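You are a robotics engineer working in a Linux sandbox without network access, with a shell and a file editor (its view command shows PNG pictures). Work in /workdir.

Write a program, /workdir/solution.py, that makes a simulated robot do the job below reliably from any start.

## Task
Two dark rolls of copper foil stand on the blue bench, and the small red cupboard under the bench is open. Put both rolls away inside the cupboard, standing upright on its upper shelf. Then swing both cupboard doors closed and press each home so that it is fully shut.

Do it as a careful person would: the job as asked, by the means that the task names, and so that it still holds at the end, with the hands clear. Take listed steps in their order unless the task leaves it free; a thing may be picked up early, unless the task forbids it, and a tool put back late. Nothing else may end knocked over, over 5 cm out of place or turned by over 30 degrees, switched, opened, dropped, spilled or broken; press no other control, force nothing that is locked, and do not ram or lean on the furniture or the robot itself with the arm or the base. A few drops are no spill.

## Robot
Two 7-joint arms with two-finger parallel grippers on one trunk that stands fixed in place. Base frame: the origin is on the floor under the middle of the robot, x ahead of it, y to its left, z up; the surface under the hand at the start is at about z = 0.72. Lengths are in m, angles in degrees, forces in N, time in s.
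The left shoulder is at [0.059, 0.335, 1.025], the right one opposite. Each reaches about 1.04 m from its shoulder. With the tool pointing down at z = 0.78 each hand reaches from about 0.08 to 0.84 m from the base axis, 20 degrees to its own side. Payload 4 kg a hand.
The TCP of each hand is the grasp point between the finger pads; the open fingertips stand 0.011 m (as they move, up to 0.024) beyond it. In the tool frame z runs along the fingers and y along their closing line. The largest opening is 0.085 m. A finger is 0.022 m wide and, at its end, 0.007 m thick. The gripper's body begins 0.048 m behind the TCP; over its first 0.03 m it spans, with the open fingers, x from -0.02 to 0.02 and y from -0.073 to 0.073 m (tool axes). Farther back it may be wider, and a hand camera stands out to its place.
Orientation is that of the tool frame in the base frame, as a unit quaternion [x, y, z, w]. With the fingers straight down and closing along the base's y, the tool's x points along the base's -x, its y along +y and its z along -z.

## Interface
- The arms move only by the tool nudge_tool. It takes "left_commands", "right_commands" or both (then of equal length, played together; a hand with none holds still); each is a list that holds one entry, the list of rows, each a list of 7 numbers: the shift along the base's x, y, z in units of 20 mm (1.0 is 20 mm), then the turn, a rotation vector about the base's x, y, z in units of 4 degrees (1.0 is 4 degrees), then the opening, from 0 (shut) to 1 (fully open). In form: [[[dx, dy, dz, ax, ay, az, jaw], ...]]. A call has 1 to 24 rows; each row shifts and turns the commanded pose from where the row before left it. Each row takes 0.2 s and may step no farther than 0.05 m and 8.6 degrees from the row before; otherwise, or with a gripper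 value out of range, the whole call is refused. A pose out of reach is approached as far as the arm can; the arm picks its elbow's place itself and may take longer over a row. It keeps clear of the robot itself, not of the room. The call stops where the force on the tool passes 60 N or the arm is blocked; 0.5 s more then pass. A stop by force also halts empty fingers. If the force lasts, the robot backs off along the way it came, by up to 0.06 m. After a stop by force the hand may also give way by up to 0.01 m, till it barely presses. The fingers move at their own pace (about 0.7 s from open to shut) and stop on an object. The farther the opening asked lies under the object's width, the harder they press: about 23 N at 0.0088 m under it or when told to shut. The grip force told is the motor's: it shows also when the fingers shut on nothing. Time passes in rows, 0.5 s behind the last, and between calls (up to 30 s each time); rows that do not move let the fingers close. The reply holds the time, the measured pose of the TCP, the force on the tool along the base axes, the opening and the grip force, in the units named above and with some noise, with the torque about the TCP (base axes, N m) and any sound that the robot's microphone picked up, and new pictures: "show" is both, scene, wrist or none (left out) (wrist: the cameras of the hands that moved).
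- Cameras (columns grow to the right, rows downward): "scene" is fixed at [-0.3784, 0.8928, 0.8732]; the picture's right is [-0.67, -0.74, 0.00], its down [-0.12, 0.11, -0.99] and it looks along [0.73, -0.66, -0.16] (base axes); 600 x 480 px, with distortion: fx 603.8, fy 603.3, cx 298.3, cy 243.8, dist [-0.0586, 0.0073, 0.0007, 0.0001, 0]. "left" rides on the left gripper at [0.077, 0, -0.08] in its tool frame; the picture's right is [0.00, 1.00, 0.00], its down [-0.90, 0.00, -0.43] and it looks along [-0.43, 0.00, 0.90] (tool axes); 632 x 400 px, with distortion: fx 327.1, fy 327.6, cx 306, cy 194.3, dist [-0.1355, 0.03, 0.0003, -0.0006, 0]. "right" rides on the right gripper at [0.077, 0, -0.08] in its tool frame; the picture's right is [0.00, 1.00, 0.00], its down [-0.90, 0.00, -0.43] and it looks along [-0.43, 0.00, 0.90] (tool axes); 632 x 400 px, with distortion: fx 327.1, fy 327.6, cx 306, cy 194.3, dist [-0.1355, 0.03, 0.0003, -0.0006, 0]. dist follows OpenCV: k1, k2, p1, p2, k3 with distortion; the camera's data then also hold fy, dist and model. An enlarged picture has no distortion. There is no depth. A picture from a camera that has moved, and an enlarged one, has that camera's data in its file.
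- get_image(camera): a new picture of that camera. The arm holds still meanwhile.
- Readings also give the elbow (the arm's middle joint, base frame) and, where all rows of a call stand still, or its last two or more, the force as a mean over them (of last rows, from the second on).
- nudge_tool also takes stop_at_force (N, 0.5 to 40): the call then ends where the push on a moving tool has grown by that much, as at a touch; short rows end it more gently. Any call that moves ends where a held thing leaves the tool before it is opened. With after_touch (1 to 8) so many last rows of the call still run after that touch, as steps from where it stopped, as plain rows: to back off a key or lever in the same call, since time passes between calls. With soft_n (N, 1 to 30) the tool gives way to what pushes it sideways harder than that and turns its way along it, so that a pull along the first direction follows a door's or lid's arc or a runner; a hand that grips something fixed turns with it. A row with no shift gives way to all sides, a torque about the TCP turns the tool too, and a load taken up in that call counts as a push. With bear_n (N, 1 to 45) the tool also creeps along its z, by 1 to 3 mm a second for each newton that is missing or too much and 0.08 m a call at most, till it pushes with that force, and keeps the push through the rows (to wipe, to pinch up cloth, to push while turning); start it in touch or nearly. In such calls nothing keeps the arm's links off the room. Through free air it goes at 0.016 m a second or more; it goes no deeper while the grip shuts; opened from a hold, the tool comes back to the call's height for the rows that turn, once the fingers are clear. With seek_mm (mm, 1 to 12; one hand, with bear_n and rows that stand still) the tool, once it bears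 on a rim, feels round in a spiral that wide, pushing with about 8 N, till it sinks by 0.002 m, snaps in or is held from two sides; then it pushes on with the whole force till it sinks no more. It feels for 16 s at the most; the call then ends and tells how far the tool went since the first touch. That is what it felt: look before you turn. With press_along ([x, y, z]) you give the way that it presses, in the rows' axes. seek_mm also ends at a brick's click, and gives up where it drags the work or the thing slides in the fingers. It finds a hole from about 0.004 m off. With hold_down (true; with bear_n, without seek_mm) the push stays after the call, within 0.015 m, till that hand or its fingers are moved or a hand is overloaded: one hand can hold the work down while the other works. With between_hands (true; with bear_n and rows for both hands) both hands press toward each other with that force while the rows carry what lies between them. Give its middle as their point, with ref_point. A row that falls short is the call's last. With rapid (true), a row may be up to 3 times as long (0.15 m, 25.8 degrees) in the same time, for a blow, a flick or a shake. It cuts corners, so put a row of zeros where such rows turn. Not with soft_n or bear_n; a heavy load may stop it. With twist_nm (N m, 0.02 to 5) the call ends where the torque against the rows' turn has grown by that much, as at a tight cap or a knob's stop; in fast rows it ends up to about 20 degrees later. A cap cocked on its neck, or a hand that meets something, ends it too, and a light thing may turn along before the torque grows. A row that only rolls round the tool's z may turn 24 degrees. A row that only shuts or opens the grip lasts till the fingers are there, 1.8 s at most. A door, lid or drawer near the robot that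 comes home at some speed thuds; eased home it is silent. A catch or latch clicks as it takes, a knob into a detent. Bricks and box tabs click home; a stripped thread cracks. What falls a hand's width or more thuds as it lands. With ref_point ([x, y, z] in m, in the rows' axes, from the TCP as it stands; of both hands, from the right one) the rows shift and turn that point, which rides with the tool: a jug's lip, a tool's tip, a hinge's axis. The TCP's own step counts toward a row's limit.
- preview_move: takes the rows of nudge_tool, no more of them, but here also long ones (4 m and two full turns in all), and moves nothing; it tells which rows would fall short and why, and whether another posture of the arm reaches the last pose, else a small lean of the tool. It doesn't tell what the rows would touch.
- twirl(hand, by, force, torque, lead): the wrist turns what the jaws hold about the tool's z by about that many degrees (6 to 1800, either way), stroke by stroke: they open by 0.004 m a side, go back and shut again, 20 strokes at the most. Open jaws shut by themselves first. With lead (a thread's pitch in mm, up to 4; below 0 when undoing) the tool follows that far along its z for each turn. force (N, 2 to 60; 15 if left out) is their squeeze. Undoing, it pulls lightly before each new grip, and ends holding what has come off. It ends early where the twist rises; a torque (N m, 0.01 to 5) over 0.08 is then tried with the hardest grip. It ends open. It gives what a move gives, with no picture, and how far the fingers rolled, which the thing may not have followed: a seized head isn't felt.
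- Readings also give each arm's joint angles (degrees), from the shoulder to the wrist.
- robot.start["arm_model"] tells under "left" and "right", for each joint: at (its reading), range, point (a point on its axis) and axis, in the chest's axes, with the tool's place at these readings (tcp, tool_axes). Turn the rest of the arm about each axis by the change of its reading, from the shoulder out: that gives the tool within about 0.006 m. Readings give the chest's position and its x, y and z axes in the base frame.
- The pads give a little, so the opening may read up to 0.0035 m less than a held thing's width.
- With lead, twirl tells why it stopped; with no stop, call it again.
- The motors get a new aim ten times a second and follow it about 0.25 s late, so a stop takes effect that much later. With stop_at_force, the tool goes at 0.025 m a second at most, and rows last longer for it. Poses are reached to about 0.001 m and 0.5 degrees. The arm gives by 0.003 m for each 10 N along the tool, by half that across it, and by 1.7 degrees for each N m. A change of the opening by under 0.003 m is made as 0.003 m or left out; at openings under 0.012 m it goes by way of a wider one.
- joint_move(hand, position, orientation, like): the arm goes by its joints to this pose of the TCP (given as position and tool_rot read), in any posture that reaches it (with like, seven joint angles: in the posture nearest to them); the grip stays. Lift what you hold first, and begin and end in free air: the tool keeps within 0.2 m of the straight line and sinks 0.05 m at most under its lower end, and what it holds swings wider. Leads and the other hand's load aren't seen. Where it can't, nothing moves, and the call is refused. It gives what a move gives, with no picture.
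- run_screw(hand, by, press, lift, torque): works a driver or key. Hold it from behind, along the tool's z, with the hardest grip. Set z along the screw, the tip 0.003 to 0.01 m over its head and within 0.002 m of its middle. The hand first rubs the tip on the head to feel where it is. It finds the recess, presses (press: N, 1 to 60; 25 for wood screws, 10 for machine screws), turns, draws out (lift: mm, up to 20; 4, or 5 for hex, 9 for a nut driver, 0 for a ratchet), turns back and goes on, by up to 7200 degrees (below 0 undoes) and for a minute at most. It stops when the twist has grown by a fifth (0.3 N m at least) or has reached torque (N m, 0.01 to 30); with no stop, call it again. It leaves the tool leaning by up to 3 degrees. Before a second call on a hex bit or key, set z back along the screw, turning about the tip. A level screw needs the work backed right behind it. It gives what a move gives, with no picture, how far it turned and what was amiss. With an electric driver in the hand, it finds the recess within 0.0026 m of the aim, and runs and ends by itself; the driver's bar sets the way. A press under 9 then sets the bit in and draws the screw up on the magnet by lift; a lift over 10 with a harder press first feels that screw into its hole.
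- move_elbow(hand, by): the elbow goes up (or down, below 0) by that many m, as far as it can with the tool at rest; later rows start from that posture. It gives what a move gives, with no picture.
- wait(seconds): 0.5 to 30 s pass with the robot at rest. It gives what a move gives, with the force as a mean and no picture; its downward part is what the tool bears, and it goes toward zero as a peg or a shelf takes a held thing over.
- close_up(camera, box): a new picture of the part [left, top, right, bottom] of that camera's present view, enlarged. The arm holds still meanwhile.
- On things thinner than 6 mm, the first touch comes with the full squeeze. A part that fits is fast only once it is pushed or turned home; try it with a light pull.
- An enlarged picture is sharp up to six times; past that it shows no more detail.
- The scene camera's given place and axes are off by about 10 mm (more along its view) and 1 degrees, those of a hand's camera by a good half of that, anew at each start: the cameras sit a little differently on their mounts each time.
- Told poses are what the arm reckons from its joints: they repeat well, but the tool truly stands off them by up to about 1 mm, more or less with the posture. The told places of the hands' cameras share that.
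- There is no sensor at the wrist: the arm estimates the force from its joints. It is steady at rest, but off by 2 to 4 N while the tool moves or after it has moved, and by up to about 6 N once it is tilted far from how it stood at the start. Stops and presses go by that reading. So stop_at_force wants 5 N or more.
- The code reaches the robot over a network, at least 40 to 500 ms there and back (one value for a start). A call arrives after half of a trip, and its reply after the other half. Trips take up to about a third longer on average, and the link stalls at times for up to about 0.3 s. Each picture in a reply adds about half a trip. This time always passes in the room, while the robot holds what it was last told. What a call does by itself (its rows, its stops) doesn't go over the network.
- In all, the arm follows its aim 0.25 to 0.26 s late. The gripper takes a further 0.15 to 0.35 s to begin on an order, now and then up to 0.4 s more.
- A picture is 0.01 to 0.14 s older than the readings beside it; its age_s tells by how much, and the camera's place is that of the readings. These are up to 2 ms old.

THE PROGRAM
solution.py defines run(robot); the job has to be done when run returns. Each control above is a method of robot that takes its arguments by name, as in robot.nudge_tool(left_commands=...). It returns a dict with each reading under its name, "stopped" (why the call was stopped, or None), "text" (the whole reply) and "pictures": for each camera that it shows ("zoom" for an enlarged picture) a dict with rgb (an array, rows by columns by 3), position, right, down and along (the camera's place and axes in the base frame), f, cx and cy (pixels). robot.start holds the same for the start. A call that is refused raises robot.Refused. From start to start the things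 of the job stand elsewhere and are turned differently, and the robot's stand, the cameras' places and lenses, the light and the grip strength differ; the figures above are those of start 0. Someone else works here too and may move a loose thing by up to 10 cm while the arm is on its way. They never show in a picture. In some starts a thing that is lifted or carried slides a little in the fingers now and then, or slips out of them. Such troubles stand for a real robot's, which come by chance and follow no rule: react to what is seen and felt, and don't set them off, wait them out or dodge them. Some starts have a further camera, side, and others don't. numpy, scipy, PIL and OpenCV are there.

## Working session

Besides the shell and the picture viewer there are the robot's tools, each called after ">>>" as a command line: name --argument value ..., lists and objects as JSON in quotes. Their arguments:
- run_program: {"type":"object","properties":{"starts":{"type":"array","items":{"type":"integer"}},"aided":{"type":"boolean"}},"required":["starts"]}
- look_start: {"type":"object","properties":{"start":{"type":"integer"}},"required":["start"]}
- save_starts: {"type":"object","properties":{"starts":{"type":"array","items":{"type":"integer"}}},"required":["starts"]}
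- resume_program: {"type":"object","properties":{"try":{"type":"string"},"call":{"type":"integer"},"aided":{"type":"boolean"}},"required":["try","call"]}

Start 0 reads:
clock: 0.0
left_position: [0.5053, 0.1995, 0.9873]
left_tool_rot: [0.001, 1.0, 0.0, 0.001]
left_force: [0.0, 0.0, 0.0]
left_torque: [0.0, 0.0, 0.0]
left_grip_width: 0.0853
left_finger_force: 0.0
left_joint angles: [-10.7, 30.0, -42.7, 86.1, 20.9, 72.0, 145.4]
left_elbow: [0.262, 0.375, 1.3911]
right_position: [0.5763, -0.2297, 0.9219]
right_tool_rot: [0.002, 1.0, 0.0, -0.001]
right_force: [0.0, 0.0, 0.0]
right_torque: [0.0, 0.0, 0.0]
right_grip_width: 0.0853
right_finger_force: 0.0
right_joint angles: [-14.5, 44.2, -48.1, 79.2, 33.2, 71.2, 143.8]
right_elbow: [0.339, -0.4101, 1.3299]
chest position: [-0.0, -0.0, 1.0248]
chest axes: [[1.0, 0.0, 0.0], [0.0, 1.0, 0.0], [0.0, 0.0, 1.0]]
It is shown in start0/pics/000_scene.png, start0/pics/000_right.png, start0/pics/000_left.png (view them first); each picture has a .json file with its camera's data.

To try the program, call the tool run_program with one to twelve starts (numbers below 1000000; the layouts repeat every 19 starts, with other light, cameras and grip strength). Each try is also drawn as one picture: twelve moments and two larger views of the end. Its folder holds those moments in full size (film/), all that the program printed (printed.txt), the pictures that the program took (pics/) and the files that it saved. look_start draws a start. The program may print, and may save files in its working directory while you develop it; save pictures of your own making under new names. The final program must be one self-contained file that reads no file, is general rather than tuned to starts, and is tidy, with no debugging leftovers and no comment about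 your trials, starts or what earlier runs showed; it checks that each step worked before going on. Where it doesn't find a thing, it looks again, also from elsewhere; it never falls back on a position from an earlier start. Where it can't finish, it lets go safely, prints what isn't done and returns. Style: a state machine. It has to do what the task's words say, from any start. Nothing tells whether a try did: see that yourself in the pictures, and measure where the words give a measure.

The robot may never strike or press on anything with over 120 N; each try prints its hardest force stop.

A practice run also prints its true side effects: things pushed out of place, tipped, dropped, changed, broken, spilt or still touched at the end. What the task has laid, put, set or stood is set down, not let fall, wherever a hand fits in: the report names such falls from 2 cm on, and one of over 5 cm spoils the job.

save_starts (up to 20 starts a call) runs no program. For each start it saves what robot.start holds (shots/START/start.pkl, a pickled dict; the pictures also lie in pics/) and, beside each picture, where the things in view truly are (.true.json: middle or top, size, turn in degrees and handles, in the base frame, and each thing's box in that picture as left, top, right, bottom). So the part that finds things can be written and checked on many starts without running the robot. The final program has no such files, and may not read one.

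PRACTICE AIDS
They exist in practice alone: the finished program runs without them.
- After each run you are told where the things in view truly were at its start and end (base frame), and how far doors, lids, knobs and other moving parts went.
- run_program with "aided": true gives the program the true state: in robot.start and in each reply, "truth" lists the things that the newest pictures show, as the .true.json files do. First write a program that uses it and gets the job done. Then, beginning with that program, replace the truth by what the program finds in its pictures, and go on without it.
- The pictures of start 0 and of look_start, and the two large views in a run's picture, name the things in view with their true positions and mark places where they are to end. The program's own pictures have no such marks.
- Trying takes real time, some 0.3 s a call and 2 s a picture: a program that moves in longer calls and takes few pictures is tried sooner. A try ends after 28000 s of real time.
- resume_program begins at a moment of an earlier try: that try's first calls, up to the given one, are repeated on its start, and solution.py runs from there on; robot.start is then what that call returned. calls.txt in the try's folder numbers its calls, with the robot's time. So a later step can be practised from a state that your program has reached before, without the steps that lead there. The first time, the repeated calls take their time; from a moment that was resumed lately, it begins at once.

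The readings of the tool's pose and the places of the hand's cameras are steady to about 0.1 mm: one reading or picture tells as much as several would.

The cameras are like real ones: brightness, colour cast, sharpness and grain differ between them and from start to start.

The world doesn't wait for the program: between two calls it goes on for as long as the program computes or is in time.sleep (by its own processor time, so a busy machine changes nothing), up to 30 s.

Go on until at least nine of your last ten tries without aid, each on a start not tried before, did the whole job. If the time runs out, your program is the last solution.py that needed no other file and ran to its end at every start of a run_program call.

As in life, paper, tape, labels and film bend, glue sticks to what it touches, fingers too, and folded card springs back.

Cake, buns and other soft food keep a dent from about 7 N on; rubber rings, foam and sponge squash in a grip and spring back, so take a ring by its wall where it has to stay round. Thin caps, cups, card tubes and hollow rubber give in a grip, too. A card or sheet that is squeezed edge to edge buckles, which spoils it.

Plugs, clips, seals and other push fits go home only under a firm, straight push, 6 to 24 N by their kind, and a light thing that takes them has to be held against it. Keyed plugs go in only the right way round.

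```bash
cd /workdir; ls -laR . | head -50; cat start0/pics/*.json; nproc; python3 -c "import cv2, scipy, numpy; print(cv2.__version__, scipy.__version__, numpy.__version__)"
```

```text
.:
total 16
drwxr-xr-x  4 agent agent 4096 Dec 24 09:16 .
drwxr-xr-x 22 root  root  4096 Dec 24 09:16 ..
drwxr-xr-x  2 agent agent 4096 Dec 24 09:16 pics
drwxr-xr-x  3 agent agent 4096 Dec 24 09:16 start0

./pics:
total 8
drwxr-xr-x 2 agent agent 4096 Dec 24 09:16 .
drwxr-xr-x 4 agent agent 4096 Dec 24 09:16 ..

./start0:
total 12
drwxr-xr-x 3 agent agent 4096 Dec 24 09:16 .
drwxr-xr-x 4 agent agent 4096 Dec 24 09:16 ..
drwxr-xr-x 2 agent agent 4096 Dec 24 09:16 pics

./start0/pics:
total 1140
drwxr-xr-x 2 agent agent   4096 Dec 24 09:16 .
drwxr-xr-x 3 agent agent   4096 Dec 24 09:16 ..
-rw-r--r-- 1 agent agent    273 Jan  1  1970 000_left.json
-rw-r--r-- 1 agent agent 375161 Jan  1  1970 000_left.png
-rw-r--r-- 1 agent agent    274 Jan  1  1970 000_right.json
-rw-r--r-- 1 agent agent 369569 Jan  1  1970 000_right.png
-rw-r--r-- 1 agent agent    278 Jan  1  1970 000_scene.json
-rw-r--r-- 1 agent agent 393232 Jan  1  1970 000_scene.png
{"position": [0.4283, 0.1994, 1.0666], "right": [0.0026, 1.0, 0.0003], "down": [0.9025, -0.0025, 0.4308], "along": [0.4308, -0.0008, -0.9025], "f": 327.1, "cx": 306.0, "cy": 194.3, "fy": 327.6, "dist": [-0.1355, 0.03, 0.0003, -0.0006, 0], "model": "radial", "age_s": 0.025}{"position": [0.4999, -0.2297, 1.0022], "right": [0.0041, 1.0, 0.0003], "down": [0.9038, -0.0038, 0.4278], "along": [0.4278, -0.0015, -0.9038], "f": 327.1, "cx": 306.0, "cy": 194.3, "fy": 327.6, "dist": [-0.1355, 0.03, 0.0003, -0.0006, 0], "model": "radial", "age_s": 0.029}{"position": [-0.3784, 0.8928, 0.8732], "right": [-0.6675, -0.7446, 0.0], "down": [-0.1227, 0.1099, -0.9863], "along":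 [0.7345, -0.6583, -0.1647], "f": 603.8, "cx": 298.3, "cy": 243.8, "fy": 603.3, "dist": [-0.0586, 0.0073, 0.0007, 0.0001, 0], "model": "radial", "age_s": 0.034}2
4.12.0 1.16.1 2.3.5
```

View /workdir/start0/pics/000_scene.png

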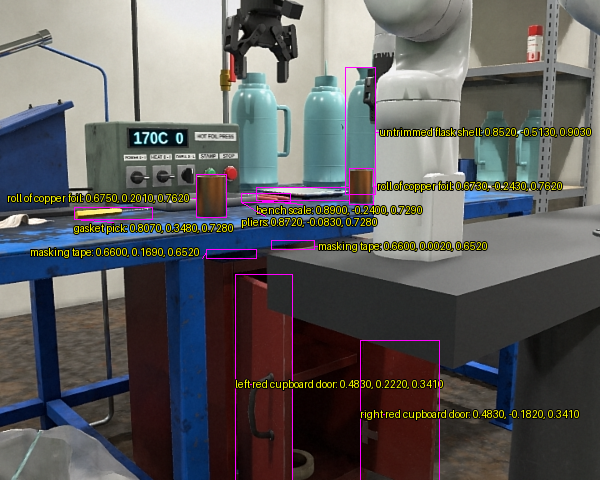

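View /workdir/start0/pics/000_right.png

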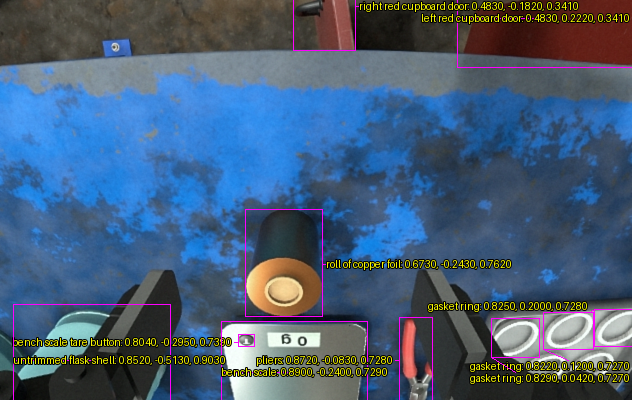

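View /workdir/start0/pics/000_left.png

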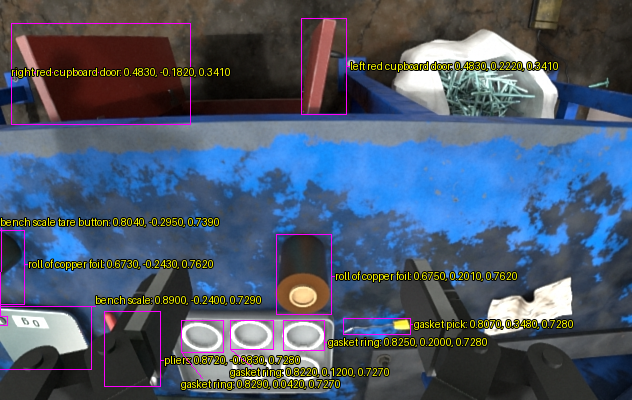

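>>> save_starts --starts '[0,1,2,3,4,5,6,7,8,9,10,11,12,13,14,15,16,17,18,19]'

```text
shots/0: start.pkl, pics/000_scene.true.json, pics/000_right.true.json, pics/000_left.true.json
shots/1: start.pkl, pics/000_scene.true.json, pics/000_right.true.json, pics/000_left.true.json
shots/2: start.pkl, pics/000_scene.true.json, pics/000_right.true.json, pics/000_left.true.json, pics/000_side.true.json
shots/3: start.pkl, pics/000_scene.true.json, pics/000_right.true.json, pics/000_left.true.json
shots/4: start.pkl, pics/000_scene.true.json, pics/000_right.true.json, pics/000_left.true.json
shots/5: start.pkl, pics/000_scene.true.json, pics/000_right.true.json, pics/000_left.true.json
shots/6: start.pkl, pics/000_scene.true.json, pics/000_right.true.json, pics/000_left.true.json, pics/000_side.true.json
shots/7: start.pkl, pics/000_scene.true.json, pics/000_right.true.json, pics/000_left.true.json
shots/8: start.pkl, pics/000_scene.true.json, pics/000_right.true.json, pics/000_left.true.json
shots/9: start.pkl, pics/000_scene.true.json, pics/000_right.true.json, pics/000_left.true.json, pics/000_side.true.json
shots/10: start.pkl, pics/000_scene.true.json, pics/000_right.true.json, pics/000_left.true.json
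shots/11: start.pkl, pics/000_scene.true.json, pics/000_right.true.json, pics/000_left.true.json
shots/12: start.pkl, pics/000_scene.true.json, pics/000_right.true.json, pics/000_left.true.json
shots/13: start.pkl, pics/000_scene.true.json, pics/000_right.true.json, pics/000_left.true.json, pics/000_side.true.json
shots/14: start.pkl, pics/000_scene.true.json, pics/000_right.true.json, pics/000_left.true.json
shots/15: start.pkl, pics/000_scene.true.json, pics/000_right.true.json, pics/000_left.true.json
shots/16: start.pkl, pics/000_scene.true.json, pics/000_right.true.json, pics/000_left.true.json
shots/17: start.pkl, pics/000_scene.true.json, pics/000_right.true.json, pics/000_left.true.json
shots/18: start.pkl, pics/000_scene.true.json, pics/000_right.true.json, pics/000_left.true.json
shots/19: start.pkl, pics/000_scene.true.json, pics/000_right.true.json, pics/000_left.true.json
```

```bash
cd /workdir; ls shots/0 shots/0/pics; for f in shots/0/pics/*.true.json; do echo $f; cat $f; echo; done; python3 -c "
import pickle
d=pickle.load(open('shots/0/start.pkl','rb'))
for k,v in d.items():
    if k=='pictures':
        for c,p in v.items(): print(c,{a:(b if a!='rgb' else b.shape) for a,b in p.items()})
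    else: print(k,v)
"
```

```text
shots/0:
pics
start.pkl

shots/0/pics:
000_left.json
000_left.png
000_left.true.json
000_right.json
000_right.png
000_right.true.json
000_scene.json
000_scene.png
000_scene.true.json
shots/0/pics/000_left.true.json
{"time_s": 0.0, "things": [{"name": "roll of copper foil", "centre": [0.675, 0.201, 0.762], "size": [0.06, 0.06, 0.084], "yaw": -23.0, "tilt": 0, "foot_top_z": [0.72, 0.804], "box": [276, 234, 331, 314]}, {"name": "roll of copper foil", "centre": [0.673, -0.243, 0.762], "size": [0.06, 0.06, 0.084], "yaw": -160.0, "tilt": 0, "foot_top_z": [0.72, 0.804], "box": [-33, 230, 24, 304]}, {"name": "left red cupboard door", "centre": [0.483, 0.222, 0.341], "handles": [[0.441, 0.279, 0.397]], "moves": "turns", "axis": [0.0, 0.0, -1.0], "pivot": [0.58, 0.214, 0.34], "now": 100.0, "shut_open": [0.0, 105.0], "box": [301, 18, 346, 114]}, {"name": "right red cupboard door", "centre": [0.483, -0.182, 0.341], "handles": [[0.441, -0.239, 0.397]], "moves": "turns", "axis": [0.0, 0.0, 1.0], "pivot": [0.58, -0.174, 0.34], "now": 100.0, "shut_open": [0.0, 105.0], "box": [11, 23, 190, 124]}, {"name": "bench scale tare button", "centre": [0.804, -0.295, 0.739], "handles": [[0.804, -0.295, 0.741]], "moves": "slides", "axis": [0.0, 0.0, -1.0], "now": -0.0, "shut_open": [0.0, 0.002], "box": [-5, 316, 7, 325]}, {"name": "masking tape", "centre": [0.66, 0.002, 0.652], "size": [0.112, 0.112, 0.025], "yaw": -78.0, "tilt": 0, "foot_top_z": [0.64, 0.665]}, {"name": "bench scale", "centre": [0.89, -0.24, 0.729], "size": [0.17, 0.22, 0.018], "yaw": -90.0, "tilt": 0, "foot_top_z": [0.72, 0.738], "box": [-17, 306, 91, 369]}, {"name": "masking tape", "centre": [0.66, 0.169, 0.652], "size": [0.112, 0.112, 0.025], "yaw": -77.0, "tilt": 0, "foot_top_z": [0.64, 0.665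]}, {"name": "pliers", "centre": [0.872, -0.083, 0.728], "size": [0.173, 0.04, 0.016], "yaw": 5.0, "tilt": 1, "foot_top_z": [0.718, 0.737], "handles": [[0.831, -0.078, 0.727]], "box": [104, 311, 160, 386]}, {"name": "untrimmed flask shell", "centre": [0.852, -0.513, 0.903], "size": [0.203, 0.151, 0.365], "yaw": -110.0, "tilt": 0, "foot_top_z": [0.72, 1.085]}, {"name": "gasket ring", "centre": [0.825, 0.2, 0.728], "corners": [[0.853, 0.214, 0.727], [0.812, 0.229, 0.728], [0.796, 0.187, 0.727], [0.838, 0.171, 0.727]], "top_z": 0.731, "box": [283, 320, 324, 350]}, {"name": "gasket ring", "centre": [0.822, 0.12, 0.727], "corners": [[0.851, 0.133, 0.727], [0.809, 0.149, 0.728], [0.793, 0.107, 0.727], [0.835, 0.091, 0.727]], "top_z": 0.731, "box": [230, 320, 273, 349]}, {"name": "gasket ring", "centre": [0.829, 0.042, 0.727], "corners": [[0.858, 0.055, 0.727], [0.816, 0.071, 0.728], [0.8, 0.029, 0.727], [0.842, 0.013, 0.727]], "top_z": 0.731, "box": [181, 320, 223, 352]}, {"name": "gasket pick", "centre": [0.807, 0.348, 0.728], "size": [0.174, 0.018, 0.015], "yaw": -86.0, "tilt": 0, "foot_top_z": [0.72, 0.735], "box": [343, 318, 410, 334]}]}
shots/0/pics/000_right.true.json
{"time_s": 0.0, "things": [{"name": "roll of copper foil", "centre": [0.675, 0.201, 0.762], "size": [0.06, 0.06, 0.084], "yaw": -23.0, "tilt": 0, "foot_top_z": [0.72, 0.804]}, {"name": "roll of copper foil", "centre": [0.673, -0.243, 0.762], "size": [0.06, 0.06, 0.084], "yaw": -160.0, "tilt": 0, "foot_top_z": [0.72, 0.804], "box": [245, 209, 322, 316]}, {"name": "left red cupboard door", "centre": [0.483, 0.222, 0.341], "handles": [[0.441, 0.279, 0.397]], "moves": "turns", "axis": [0.0, 0.0, -1.0], "pivot": [0.58, 0.214, 0.34], "now": 100.0, "shut_open": [0.0, 105.0], "box": [457, -28, 640, 67]}, {"name": "right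 red cupboard door", "centre": [0.483, -0.182, 0.341], "handles": [[0.441, -0.239, 0.397]], "moves": "turns", "axis": [0.0, 0.0, 1.0], "pivot": [0.58, -0.174, 0.34], "now": 100.0, "shut_open": [0.0, 105.0], "box": [293, -34, 355, 50]}, {"name": "bench scale tare button", "centre": [0.804, -0.295, 0.739], "handles": [[0.804, -0.295, 0.741]], "moves": "slides", "axis": [0.0, 0.0, -1.0], "now": -0.0, "shut_open": [0.0, 0.002], "box": [238, 334, 254, 346]}, {"name": "masking tape", "centre": [0.66, 0.002, 0.652], "size": [0.112, 0.112, 0.025], "yaw": -78.0, "tilt": 0, "foot_top_z": [0.64, 0.665]}, {"name": "bench scale", "centre": [0.89, -0.24, 0.729], "size": [0.17, 0.22, 0.018], "yaw": -90.0, "tilt": 0, "foot_top_z": [0.72, 0.738], "box": [221, 321, 367, 422]}, {"name": "masking tape", "centre": [0.66, 0.169, 0.652], "size": [0.112, 0.112, 0.025], "yaw": -77.0, "tilt": 0, "foot_top_z": [0.64, 0.665]}, {"name": "pliers", "centre": [0.872, -0.083, 0.728], "size": [0.173, 0.04, 0.016], "yaw": 5.0, "tilt": 1, "foot_top_z": [0.718, 0.737], "handles": [[0.831, -0.078, 0.727]], "box": [399, 317, 432, 407]}, {"name": "untrimmed flask shell", "centre": [0.852, -0.513, 0.903], "size": [0.203, 0.151, 0.365], "yaw": -110.0, "tilt": 0, "foot_top_z": [0.72, 1.085], "box": [13, 304, 170, 418]}, {"name": "gasket ring", "centre": [0.825, 0.2, 0.728], "corners": [[0.853, 0.214, 0.727], [0.812, 0.229, 0.728], [0.796, 0.187, 0.727], [0.838, 0.171, 0.727]], "top_z": 0.731, "box": [594, 309, 641, 346]}, {"name": "gasket ring", "centre": [0.822, 0.12, 0.727], "corners": [[0.851, 0.133, 0.727], [0.809, 0.149, 0.728], [0.793, 0.107, 0.727], [0.835, 0.091, 0.727]], "top_z": 0.731, "box": [543, 312, 593, 349]}, {"name": "gasket ring", "centre": [0.829, 0.042, 0.727], "corners": [[0.858, 0.055, 0.727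], [0.816, 0.071, 0.728], [0.8, 0.029, 0.727], [0.842, 0.013, 0.727]], "top_z": 0.731, "box": [491, 318, 539, 357]}, {"name": "gasket pick", "centre": [0.807, 0.348, 0.728], "size": [0.174, 0.018, 0.015], "yaw": -86.0, "tilt": 0, "foot_top_z": [0.72, 0.735]}]}
shots/0/pics/000_scene.true.json
{"time_s": 0.0, "things": [{"name": "roll of copper foil", "centre": [0.675, 0.201, 0.762], "size": [0.06, 0.06, 0.084], "yaw": -23.0, "tilt": 0, "foot_top_z": [0.72, 0.804], "box": [196, 174, 226, 217]}, {"name": "roll of copper foil", "centre": [0.673, -0.243, 0.762], "size": [0.06, 0.06, 0.084], "yaw": -160.0, "tilt": 0, "foot_top_z": [0.72, 0.804], "box": [349, 168, 373, 204]}, {"name": "left red cupboard door", "centre": [0.483, 0.222, 0.341], "handles": [[0.441, 0.279, 0.397]], "moves": "turns", "axis": [0.0, 0.0, -1.0], "pivot": [0.58, 0.214, 0.34], "now": 100.0, "shut_open": [0.0, 105.0], "box": [235, 274, 292, 493]}, {"name": "right red cupboard door", "centre": [0.483, -0.182, 0.341], "handles": [[0.441, -0.239, 0.397]], "moves": "turns", "axis": [0.0, 0.0, 1.0], "pivot": [0.58, -0.174, 0.34], "now": 100.0, "shut_open": [0.0, 105.0], "box": [360, 340, 439, 493]}, {"name": "bench scale tare button", "centre": [0.804, -0.295, 0.739], "handles": [[0.804, -0.295, 0.741]], "moves": "slides", "axis": [0.0, 0.0, -1.0], "now": -0.0, "shut_open": [0.0, 0.002]}, {"name": "masking tape", "centre": [0.66, 0.002, 0.652], "size": [0.112, 0.112, 0.025], "yaw": -78.0, "tilt": 0, "foot_top_z": [0.64, 0.665], "box": [271, 240, 314, 249]}, {"name": "bench scale", "centre": [0.89, -0.24, 0.729], "size": [0.17, 0.22, 0.018], "yaw": -90.0, "tilt": 0, "foot_top_z": [0.72, 0.738], "box": [256, 187, 349, 200]}, {"name": "masking tape", "centre": [0.66, 0.169, 0.652], "size": [0.112, 0.112, 0.025],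 "yaw": -77.0, "tilt": 0, "foot_top_z": [0.64, 0.665], "box": [206, 249, 256, 258]}, {"name": "pliers", "centre": [0.872, -0.083, 0.728], "size": [0.173, 0.04, 0.016], "yaw": 5.0, "tilt": 1, "foot_top_z": [0.718, 0.737], "handles": [[0.831, -0.078, 0.727]], "box": [241, 193, 290, 202]}, {"name": "untrimmed flask shell", "centre": [0.852, -0.513, 0.903], "size": [0.203, 0.151, 0.365], "yaw": -110.0, "tilt": 0, "foot_top_z": [0.72, 1.085], "box": [345, 67, 375, 194]}, {"name": "gasket ring", "centre": [0.825, 0.2, 0.728], "corners": [[0.853, 0.214, 0.727], [0.812, 0.229, 0.728], [0.796, 0.187, 0.727], [0.838, 0.171, 0.727]], "top_z": 0.731}, {"name": "gasket ring", "centre": [0.822, 0.12, 0.727], "corners": [[0.851, 0.133, 0.727], [0.809, 0.149, 0.728], [0.793, 0.107, 0.727], [0.835, 0.091, 0.727]], "top_z": 0.731}, {"name": "gasket ring", "centre": [0.829, 0.042, 0.727], "corners": [[0.858, 0.055, 0.727], [0.816, 0.071, 0.728], [0.8, 0.029, 0.727], [0.842, 0.013, 0.727]], "top_z": 0.731}, {"name": "gasket pick", "centre": [0.807, 0.348, 0.728], "size": [0.174, 0.018, 0.015], "yaw": -86.0, "tilt": 0, "foot_top_z": [0.72, 0.735], "box": [74, 207, 152, 219]}]}
stopped None
text clock: 0.0
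left_position: [0.5053, 0.1995, 0.9873]
left_tool_rot: [0.001, 1.0, 0.0, 0.001]
left_force: [0.0, 0.0, 0.0]
left_torque: [0.0, 0.0, 0.0]
left_grip_width: 0.0853
left_finger_force: 0.0
left_joint angles: [-10.7, 30.0, -42.7, 86.1, 20.9, 72.0, 145.4]
left_elbow: [0.262, 0.375, 1.3911]
right_position: [0.5763, -0.2297, 0.9219]
right_tool_rot: [0.002, 1.0, 0.0, -0.001]
right_force: [0.0, 0.0, 0.0]
right_torque: [0.0, 0.0, 0.0]
right_grip_width: 0.0853
right_finger_force: 0.0
right_joint angles: [-14.5, 44.2, -48.1, 79.2, 33.2, 71.2, 143.8]
right_elbow: [0.339, -0.4101, 1.3299]
chest position: [-0.0, -0.0, 1.0248]
chest axes: [[1.0, 0.0, 0.0], [0.0, 1.0, 0.0], [0.0, 0.0, 1.0]]
clock 0.0
left_position [0.5053, 0.1995, 0.9873]
left_tool_rot [0.001, 1.0, 0.0, 0.001]
left_force [0.0, 0.0, 0.0]
left_torque [0.0, 0.0, 0.0]
left_grip_width 0.0853
left_finger_force 0.0
left_joint angles [-10.7, 30.0, -42.7, 86.1, 20.9, 72.0, 145.4]
left_elbow [0.262, 0.375, 1.3911]
right_position [0.5763, -0.2297, 0.9219]
right_tool_rot [0.002, 1.0, 0.0, -0.001]
right_force [0.0, 0.0, 0.0]
right_torque [0.0, 0.0, 0.0]
right_grip_width 0.0853
right_finger_force 0.0
right_joint angles [-14.5, 44.2, -48.1, 79.2, 33.2, 71.2, 143.8]
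right_elbow [0.339, -0.4101, 1.3299]
chest position [-0.0, -0.0, 1.0248]
chest axes [[1.0, 0.0, 0.0], [0.0, 1.0, 0.0], [0.0, 0.0, 1.0]]
scene {'position': array([-0.3784,  0.8928,  0.8732]), 'right': array([-0.6675, -0.7446,  0.    ]), 'down': array([-0.1227,  0.1099, -0.9863]), 'along': array([ 0.7345, -0.6583, -0.1647]), 'f': 603.8, 'cx': 298.3, 'cy': 243.8, 'fy': 603.3, 'dist': array([-0.0586,  0.0073,  0.0007,  0.0001,  0.    ]), 'model': 'radial', 'age_s': 0.034, 'rgb': (480, 600, 3)}
right {'position': array([ 0.4999, -0.2297,  1.0022]), 'right': array([4.1e-03, 1.0e+00, 3.0e-04]), 'down': array([ 0.9038, -0.0038,  0.4278]), 'along': array([ 0.4278, -0.0015, -0.9038]), 'f': 327.1, 'cx': 306.0, 'cy': 194.3, 'fy': 327.6, 'dist': array([-0.1355,  0.03  ,  0.0003, -0.0006,  0.    ]), 'model': 'radial', 'age_s': 0.029, 'rgb': (400, 632, 3)}
left {'position': array([0.4283, 0.1994, 1.0666]), 'right': array([2.6e-03, 1.0e+00, 3.0e-04]), 'down': array([ 0.9025, -0.0025,  0.4308]), 'along': array([ 4.308e-01, -8.000e-04, -9.025e-01]), 'f': 327.1, 'cx': 306.0, 'cy': 194.3, 'fy': 327.6, 'dist': array([-0.1355,  0.03  ,  0.0003, -0.0006,  0.    ]), 'model': 'radial', 'age_s': 0.025, 'rgb': (400, 632, 3)}
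arm_model {'left': {'at': [-10.67, 29.99, -42.68, 86.09, 20.92, 72.04, 145.44], 'range': [[-175.0, 175.0], [-126.0, 126.0], [-175.0, 175.0], [2.0, 145.0], [-175.0, 175.0], [-117.0, 117.0], [-175.0, 175.0]], 'point': [[0.06, 0.33, -0.1284], [0.059, 0.3353, 0.0], [0.1612, 0.361, 0.1822], [0.2617, 0.3752, 0.3666], [0.4221, 0.2572, 0.3047], [0.5049, 0.1997, 0.2721], [0.505, 0.1997, 0.1046]], 'axis': [[0.0, 0.0, -1.0], [-0.1851, 0.9827, 0.0], [0.4912, 0.0925, 0.8661], [0.4409, 0.8311, -0.3388], [0.783, -0.5407, -0.3075], [0.5685, 0.8227, 0.001], [0.0012, 0.0004, -1.0]], 'slides': [False, False, False, False, False, False, False], 'tcp': [0.5052, 0.1997, -0.0374], 'tool_axes': [[-1.0, 0.0015, -0.0012], [0.0015, 1.0, 0.0004], [0.0012, 0.0004, -1.0]]}, 'right': {'at': [-14.55, 44.22, -48.1, 79.21, 33.18, 71.22, 143.81], 'range': [[-175.0, 175.0], [-126.0, 126.0], [-175.0, 175.0], [2.0, 145.0], [-175.0, 175.0], [-117.0, 117.0], [-175.0, 175.0]], 'point': [[0.06, -0.33, -0.1284], [0.0587, -0.3352, 0.0], [0.1991, -0.3782, 0.1508], [0.3388, -0.4101, 0.3049], [0.4961, -0.289, 0.2408], [0.577, -0.2299, 0.2066], [0.5766, -0.2297, 0.0391]], 'axis': [[0.0, 0.0, 1.0], [0.2511, 0.968, 0.0], [-0.675, 0.1751, -0.7167], [-0.3487, 0.7804, 0.5191], [-0.7651, -0.5569, 0.3233], [-0.588, 0.8088, 0.0015], [0.002, -0.0004, 1.0]], 'slides': [False, False, False, False, False, False, False], 'tcp': [0.5763, -0.2297, -0.1029], 'tool_axes': [[-1.0, 0.003, 0.002], [0.003, 1.0, 0.0004], [-0.002, 0.0004, -1.0]]}}
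```

```bash
cd /workdir; cat > summ.py <<'E'
import pickle,json,glob,sys
for s in map(int,sys.argv[1:]):
    d=pickle.load(open(f'shots/{s}/start.pkl','rb'))
    th={}
    for f in glob.glob(f'shots/{s}/pics/*.true.json'):
        for t in json.load(open(f))['things']:
            th[(t['name'],tuple(t['centre']))]=t
    print('==',s,d['left_position'],d['right_position'],d['chest position'],list(d['pictures']), d['pictures']['scene']['position'], d['pictures'].get('side',{}).get('position'))
    print('  ',d['left_joint angles'],d['right_joint angles'])
    for k,t in th.items():
        if 'foil' in k[0]: print('  ',k,t['size'],t['foot_top_z'])
        elif 'door' in k[0]: print('  ',k,t['pivot'],t['now'],t['shut_open'],t['handles'])
    print('   others',[(k[0],k[1]) for k in th if 'foil' not in k[0] and 'door' not in k[0] and 'gasket ring' not in k[0]])
E
python3 summ.py $(seq 0 19)
python3 -c "
from PIL import Image
for cam,(w,h) in dict(scene=(600,480),left=(632,400),right=(632,400)).items():
  for part in (0,1):
    W,H=int(w*.8),int(h*.8)
    im=Image.new('RGB',(W*3,H*4))
    for i in range(10):
        s=part*10+i
        im.paste(Image.open(f'shots/{s}/pics/000_{cam}.png').resize((W,H)),(i%3*W,i//3*H))
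    im.save(f'pics/m_{cam}{part}.png')
"
```

```text
== 0 [0.5053, 0.1995, 0.9873] [0.5763, -0.2297, 0.9219] [-0.0, -0.0, 1.0248] ['scene', 'right', 'left'] [-0.3784  0.8928  0.8732] None
   [-10.7, 30.0, -42.7, 86.1, 20.9, 72.0, 145.4] [-14.5, 44.2, -48.1, 79.2, 33.2, 71.2, 143.8]
   ('roll of copper foil', (0.675, 0.201, 0.762)) [0.06, 0.06, 0.084] [0.72, 0.804]
   ('roll of copper foil', (0.673, -0.243, 0.762)) [0.06, 0.06, 0.084] [0.72, 0.804]
   ('left red cupboard door', (0.483, 0.222, 0.341)) [0.58, 0.214, 0.34] 100.0 [0.0, 105.0] [[0.441, 0.279, 0.397]]
   ('right red cupboard door', (0.483, -0.182, 0.341)) [0.58, -0.174, 0.34] 100.0 [0.0, 105.0] [[0.441, -0.239, 0.397]]
   others [('bench scale tare button', (0.804, -0.295, 0.739)), ('masking tape', (0.66, 0.002, 0.652)), ('bench scale', (0.89, -0.24, 0.729)), ('masking tape', (0.66, 0.169, 0.652)), ('pliers', (0.872, -0.083, 0.728)), ('untrimmed flask shell', (0.852, -0.513, 0.903)), ('gasket pick', (0.807, 0.348, 0.728))]
== 1 [0.5766, 0.247, 0.9161] [0.5385, -0.2712, 0.9813] [0.0002, 0.0001, 1.0248] ['scene', 'right', 'left'] [0.0285 0.6019 1.2557] None
   [-14.6, 42.5, -43.2, 80.7, 29.9, 68.4, 148.0] [-25.0, 37.6, -56.7, 82.9, 31.9, 76.4, 146.4]
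   ('roll of copper foil', (0.63, 0.249, 0.762)) [0.06, 0.06, 0.084] [0.72, 0.804]
   ('roll of copper foil', (0.699, -0.057, 0.762)) [0.06, 0.06, 0.084] [0.72, 0.804]
   ('left red cupboard door', (0.483, 0.172, 0.341)) [0.58, 0.164, 0.34] 100.0 [0.0, 105.0] [[0.441, 0.229, 0.397]]
   ('right red cupboard door', (0.483, -0.232, 0.341)) [0.58, -0.224, 0.34] 100.0 [0.0, 105.0] [[0.441, -0.289, 0.397]]
   others [('gasket pick', (0.807, 0.298, 0.728)), ('bench scale tare button', (0.804, -0.345, 0.739)), ('gasket tray', (0.865, 0.07, 0.731)), ('white rag', (0.795, 0.512, 0.724)), ('pliers', (0.872, -0.133, 0.728)), ('bench scale', (0.89, -0.29, 0.729)), ('untrimmed flask shell', (0.852, -0.563, 0.903))]
== 2 [0.5286, 0.1263, 1.005] [0.5514, -0.4015, 0.9969] [0.0, 0.0, 1.0248] ['scene', 'right', 'left', 'side'] [-0.1075 -0.8773  1.4713] [-0.5864 -1.4242  2.0019]
   [3.7, 33.6, -35.1, 74.0, 18.9, 78.1, 142.0] [28.4, 40.0, 68.9, 80.7, -37.1, 84.0, -140.6]
   ('roll of copper foil', (0.594, -0.183, 0.762)) [0.06, 0.06, 0.084] [0.72, 0.804]
   ('roll of copper foil', (0.718, -0.196, 0.762)) [0.06, 0.06, 0.084] [0.72, 0.804]
   ('left red cupboard door', (0.483, 0.172, 0.341)) [0.58, 0.164, 0.34] 100.0 [0.0, 105.0] [[0.441, 0.229, 0.397]]
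   ('right red cupboard door', (0.483, -0.232, 0.341)) [0.58, -0.224, 0.34] 100.0 [0.0, 105.0] [[0.441, -0.289, 0.397]]
   others [('sprue', (0.86, -0.54, 1.102)), ('untrimmed flask shell', (0.852, -0.563, 0.903)), ('bench scale tare button', (0.804, -0.345, 0.739)), ('gasket pick', (0.807, 0.298, 0.728)), ('gasket tray', (0.865, 0.07, 0.731)), ('bench scale', (0.89, -0.29, 0.729))]
== 3 [0.5615, 0.2796, 0.9578] [0.4985, -0.2161, 0.9965] [-0.0, 0.0, 1.0247] ['scene', 'right', 'left'] [0.1217 0.6581 1.2378] None
   [-24.2, 41.7, -55.6, 80.7, 34.6, 75.5, 146.9] [-15.7, 29.5, -47.6, 86.9, 22.3, 73.5, 145.5]
   ('roll of copper foil', (0.679, 0.151, 0.762)) [0.06, 0.06, 0.084] [0.72, 0.804]
   ('roll of copper foil', (0.632, -0.116, 0.762)) [0.06, 0.06, 0.084] [0.72, 0.804]
   ('left red cupboard door', (0.533, 0.222, 0.341)) [0.63, 0.214, 0.34] 100.0 [0.0, 105.0] [[0.491, 0.279, 0.397]]
   ('right red cupboard door', (0.533, -0.182, 0.341)) [0.63, -0.174, 0.34] 100.0 [0.0, 105.0] [[0.491, -0.239, 0.397]]
   others [('gasket pick', (0.857, 0.348, 0.728)), ('bench scale tare button', (0.854, -0.295, 0.739))]
== 4 [0.569, 0.2629, 0.9604] [0.5755, -0.2503, 0.9238] [-0.0001, -0.0002, 1.0248] ['scene', 'right', 'left'] [ 0.0121 -0.0175  1.4728] None
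   [-16.3, 38.2, -42.8, 78.5, 26.0, 73.2, 152.3] [-18.5, 44.8, -51.8, 80.2, 35.7, 72.0, 144.0]
   ('roll of copper foil', (0.684, 0.173, 0.762)) [0.06, 0.06, 0.084] [0.72, 0.804]
   ('roll of copper foil', (0.738, 0.08, 0.762)) [0.06, 0.06, 0.084] [0.72, 0.804]
   ('left red cupboard door', (0.533, 0.172, 0.341)) [0.63, 0.164, 0.34] 100.0 [0.0, 105.0] [[0.491, 0.229, 0.397]]
   ('right red cupboard door', (0.533, -0.232, 0.341)) [0.63, -0.224, 0.34] 100.0 [0.0, 105.0] [[0.491, -0.289, 0.397]]
   others [('bench scale tare button', (0.854, -0.345, 0.739)), ('gasket pick', (0.857, 0.298, 0.728)), ('pliers', (0.922, -0.133, 0.728)), ('bench scale', (0.94, -0.29, 0.729)), ('white rag', (0.845, 0.512, 0.724)), ('untrimmed flask shell', (0.902, -0.563, 0.903))]
== 5 [0.3914, 0.6677, 1.0165] [0.5711, -0.2575, 0.9301] [0.0, -0.0002, 1.0247] ['scene', 'right', 'left'] [0.0197 0.0191 1.4801] None
   [-45.9, 23.8, -0.3, 81.6, 0.1, 74.5, -134.3] [-22.1, 46.6, -58.6, 80.6, 39.9, 74.8, 141.4]
   ('roll of copper foil', (0.735, 0.256, 0.762)) [0.06, 0.06, 0.084] [0.72, 0.804]
   ('roll of copper foil', (0.684, -0.205, 0.762)) [0.06, 0.06, 0.084] [0.72, 0.804]
   ('left red cupboard door', (0.533, 0.222, 0.341)) [0.63, 0.214, 0.34] 100.0 [0.0, 105.0] [[0.491, 0.279, 0.397]]
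   ('right red cupboard door', (0.533, -0.182, 0.341)) [0.63, -0.174, 0.34] 100.0 [0.0, 105.0] [[0.491, -0.239, 0.397]]
   others [('bench scale tare button', (0.854, -0.295, 0.739)), ('trimmed flask shell', (0.712, 0.856, 0.903)), ('untrimmed flask shell', (0.902, -0.513, 0.903)), ('bench scale', (0.94, -0.24, 0.729)), ('pliers', (0.922, -0.083, 0.728))]
== 6 [0.5151, 0.1731, 0.9831] [0.5533, -0.297, 0.9806] [-0.0001, 0.0002, 1.025] ['scene', 'right', 'left', 'side'] [-0.2787 -1.2974  1.5422] [-0.8689 -2.0497  2.086 ]
   [-4.2, 31.3, -37.8, 83.1, 19.5, 72.2, 144.5] [-28.8, 41.3, -61.3, 80.2, 36.1, 79.3, 147.0]
   ('roll of copper foil', (0.652, 0.096, 0.762)) [0.06, 0.06, 0.084] [0.72, 0.804]
   ('roll of copper foil', (0.784, -0.407, 0.762)) [0.06, 0.06, 0.084] [0.72, 0.804]
   ('left red cupboard door', (0.533, 0.122, 0.341)) [0.63, 0.114, 0.34] 100.0 [0.0, 105.0] [[0.491, 0.179, 0.397]]
   ('right red cupboard door', (0.533, -0.282, 0.341)) [0.63, -0.274, 0.34] 100.0 [0.0, 105.0] [[0.491, -0.339, 0.397]]
   others [('bench scale tare button', (0.854, -0.395, 0.739)), ('gasket pick', (0.857, 0.248, 0.728))]
== 7 [0.4811, 0.2541, 1.0044] [0.4932, -0.2276, 1.0115] [0.0002, 0.0001, 1.0247] ['scene', 'right', 'left'] [0.0145 0.008  1.4733] None
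   [-16.4, 22.8, -38.0, 91.1, 14.7, 71.1, 155.9] [-19.2, 28.5, -50.7, 86.6, 22.3, 75.6, 146.4]
   ('roll of copper foil', (0.604, 0.008, 0.762)) [0.06, 0.06, 0.084] [0.72, 0.804]
   ('roll of copper foil', (0.755, 0.115, 0.762)) [0.06, 0.06, 0.084] [0.72, 0.804]
   ('left red cupboard door', (0.533, 0.222, 0.341)) [0.63, 0.214, 0.34] 100.0 [0.0, 105.0] [[0.491, 0.279, 0.397]]
   ('right red cupboard door', (0.533, -0.182, 0.341)) [0.63, -0.174, 0.34] 100.0 [0.0, 105.0] [[0.491, -0.239, 0.397]]
   others []
== 8 [0.513, 0.1793, 0.9864] [0.5793, -0.2808, 0.9362] [0.0001, -0.0001, 1.0248] ['scene', 'right', 'left'] [2.5400e-02 6.0000e-04 1.4839e+00] None
   [-4.7, 30.4, -37.1, 83.6, 18.7, 72.2, 145.7] [-23.4, 45.5, -56.0, 79.0, 37.9, 74.9, 146.0]
   ('roll of copper foil', (0.688, 0.174, 0.762)) [0.06, 0.06, 0.084] [0.72, 0.804]
   ('roll of copper foil', (0.61, -0.129, 0.762)) [0.06, 0.06, 0.084] [0.72, 0.804]
   ('left red cupboard door', (0.483, 0.172, 0.341)) [0.58, 0.164, 0.34] 100.0 [0.0, 105.0] [[0.441, 0.229, 0.397]]
   ('right red cupboard door', (0.483, -0.232, 0.341)) [0.58, -0.224, 0.34] 100.0 [0.0, 105.0] [[0.441, -0.289, 0.397]]
   others [('bench scale tare button', (0.804, -0.345, 0.739)), ('bench scale', (0.89, -0.29, 0.729)), ('pliers', (0.872, -0.133, 0.728)), ('untrimmed flask shell', (0.852, -0.563, 0.903)), ('gasket pick', (0.807, 0.298, 0.728))]
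== 9 [0.5654, 0.2847, 0.9615] [0.5116, -0.184, 1.0142] [0.0002, -0.0, 1.0249] ['scene', 'right', 'left', 'side'] [ 0.0385 -0.653   1.1555] [-0.3852  0.916   0.8951]
   [-17.8, 36.5, -40.0, 79.9, 23.7, 72.0, 156.0] [-10.1, 31.2, -46.7, 80.5, 22.7, 77.9, 142.8]
   ('roll of copper foil', (0.654, 0.06, 0.762)) [0.06, 0.06, 0.084] [0.72, 0.804]
   ('roll of copper foil', (0.538, -0.044, 0.762)) [0.06, 0.06, 0.084] [0.72, 0.804]
   ('left red cupboard door', (0.483, 0.222, 0.341)) [0.58, 0.214, 0.34] 100.0 [0.0, 105.0] [[0.441, 0.279, 0.397]]
   ('right red cupboard door', (0.483, -0.182, 0.341)) [0.58, -0.174, 0.34] 100.0 [0.0, 105.0] [[0.441, -0.239, 0.397]]
   others [('masking tape', (0.66, 0.168, 0.652)), ('gasket pick', (0.807, 0.348, 0.728)), ('gasket tray', (0.865, 0.12, 0.731)), ('bench scale tare button', (0.804, -0.295, 0.739)), ('masking tape', (0.66, 0.002, 0.652)), ('white rag', (0.795, 0.562, 0.724))]
== 10 [0.5266, 0.1345, 1.0197] [0.5265, -0.3185, 0.9469] [-0.0001, 0.0001, 1.0248] ['scene', 'right', 'left'] [ 0.0086 -0.0243  1.4717] None
   [1.2, 33.2, -38.6, 73.0, 20.3, 80.6, 141.6] [-32.0, 38.1, -56.3, 89.5, 33.1, 70.3, 149.9]
   ('roll of copper foil', (0.627, -0.046, 0.762)) [0.06, 0.06, 0.084] [0.72, 0.804]
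   ('roll of copper foil', (0.687, -0.307, 0.762)) [0.06, 0.06, 0.084] [0.72, 0.804]
   ('left red cupboard door', (0.533, 0.172, 0.341)) [0.63, 0.164, 0.34] 100.0 [0.0, 105.0] [[0.491, 0.229, 0.397]]
   ('right red cupboard door', (0.533, -0.232, 0.341)) [0.63, -0.224, 0.34] 100.0 [0.0, 105.0] [[0.491, -0.289, 0.397]]
   others [('bench scale tare button', (0.854, -0.345, 0.739)), ('untrimmed flask shell', (0.902, -0.563, 0.903))]
== 11 [0.5758, 0.247, 0.9622] [0.5803, -0.2363, 0.9233] [0.0, -0.0001, 1.0249] ['scene', 'right', 'left'] [ 0.019  -0.014   1.4783] None
   [-14.1, 39.4, -42.9, 76.2, 26.6, 74.6, 150.8] [-14.4, 43.9, -46.6, 78.6, 32.2, 71.1, 145.6]
   ('roll of copper foil', (0.55, -0.117, 0.762)) [0.06, 0.06, 0.084] [0.72, 0.804]
   ('roll of copper foil', (0.533, 0.056, 0.762)) [0.06, 0.06, 0.084] [0.72, 0.804]
   ('left red cupboard door', (0.483, 0.222, 0.341)) [0.58, 0.214, 0.34] 100.0 [0.0, 105.0] [[0.441, 0.279, 0.397]]
   ('right red cupboard door', (0.483, -0.182, 0.341)) [0.58, -0.174, 0.34] 100.0 [0.0, 105.0] [[0.441, -0.239, 0.397]]Traceback (most recent call last):
  File "/workdir/summ.py", line 11, in <module>
    if 'foil' in k[0]: print('  ',k,t['size'],t['foot_top_z'])
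                                    ~^^^^^^^^
KeyError: 'size'
```

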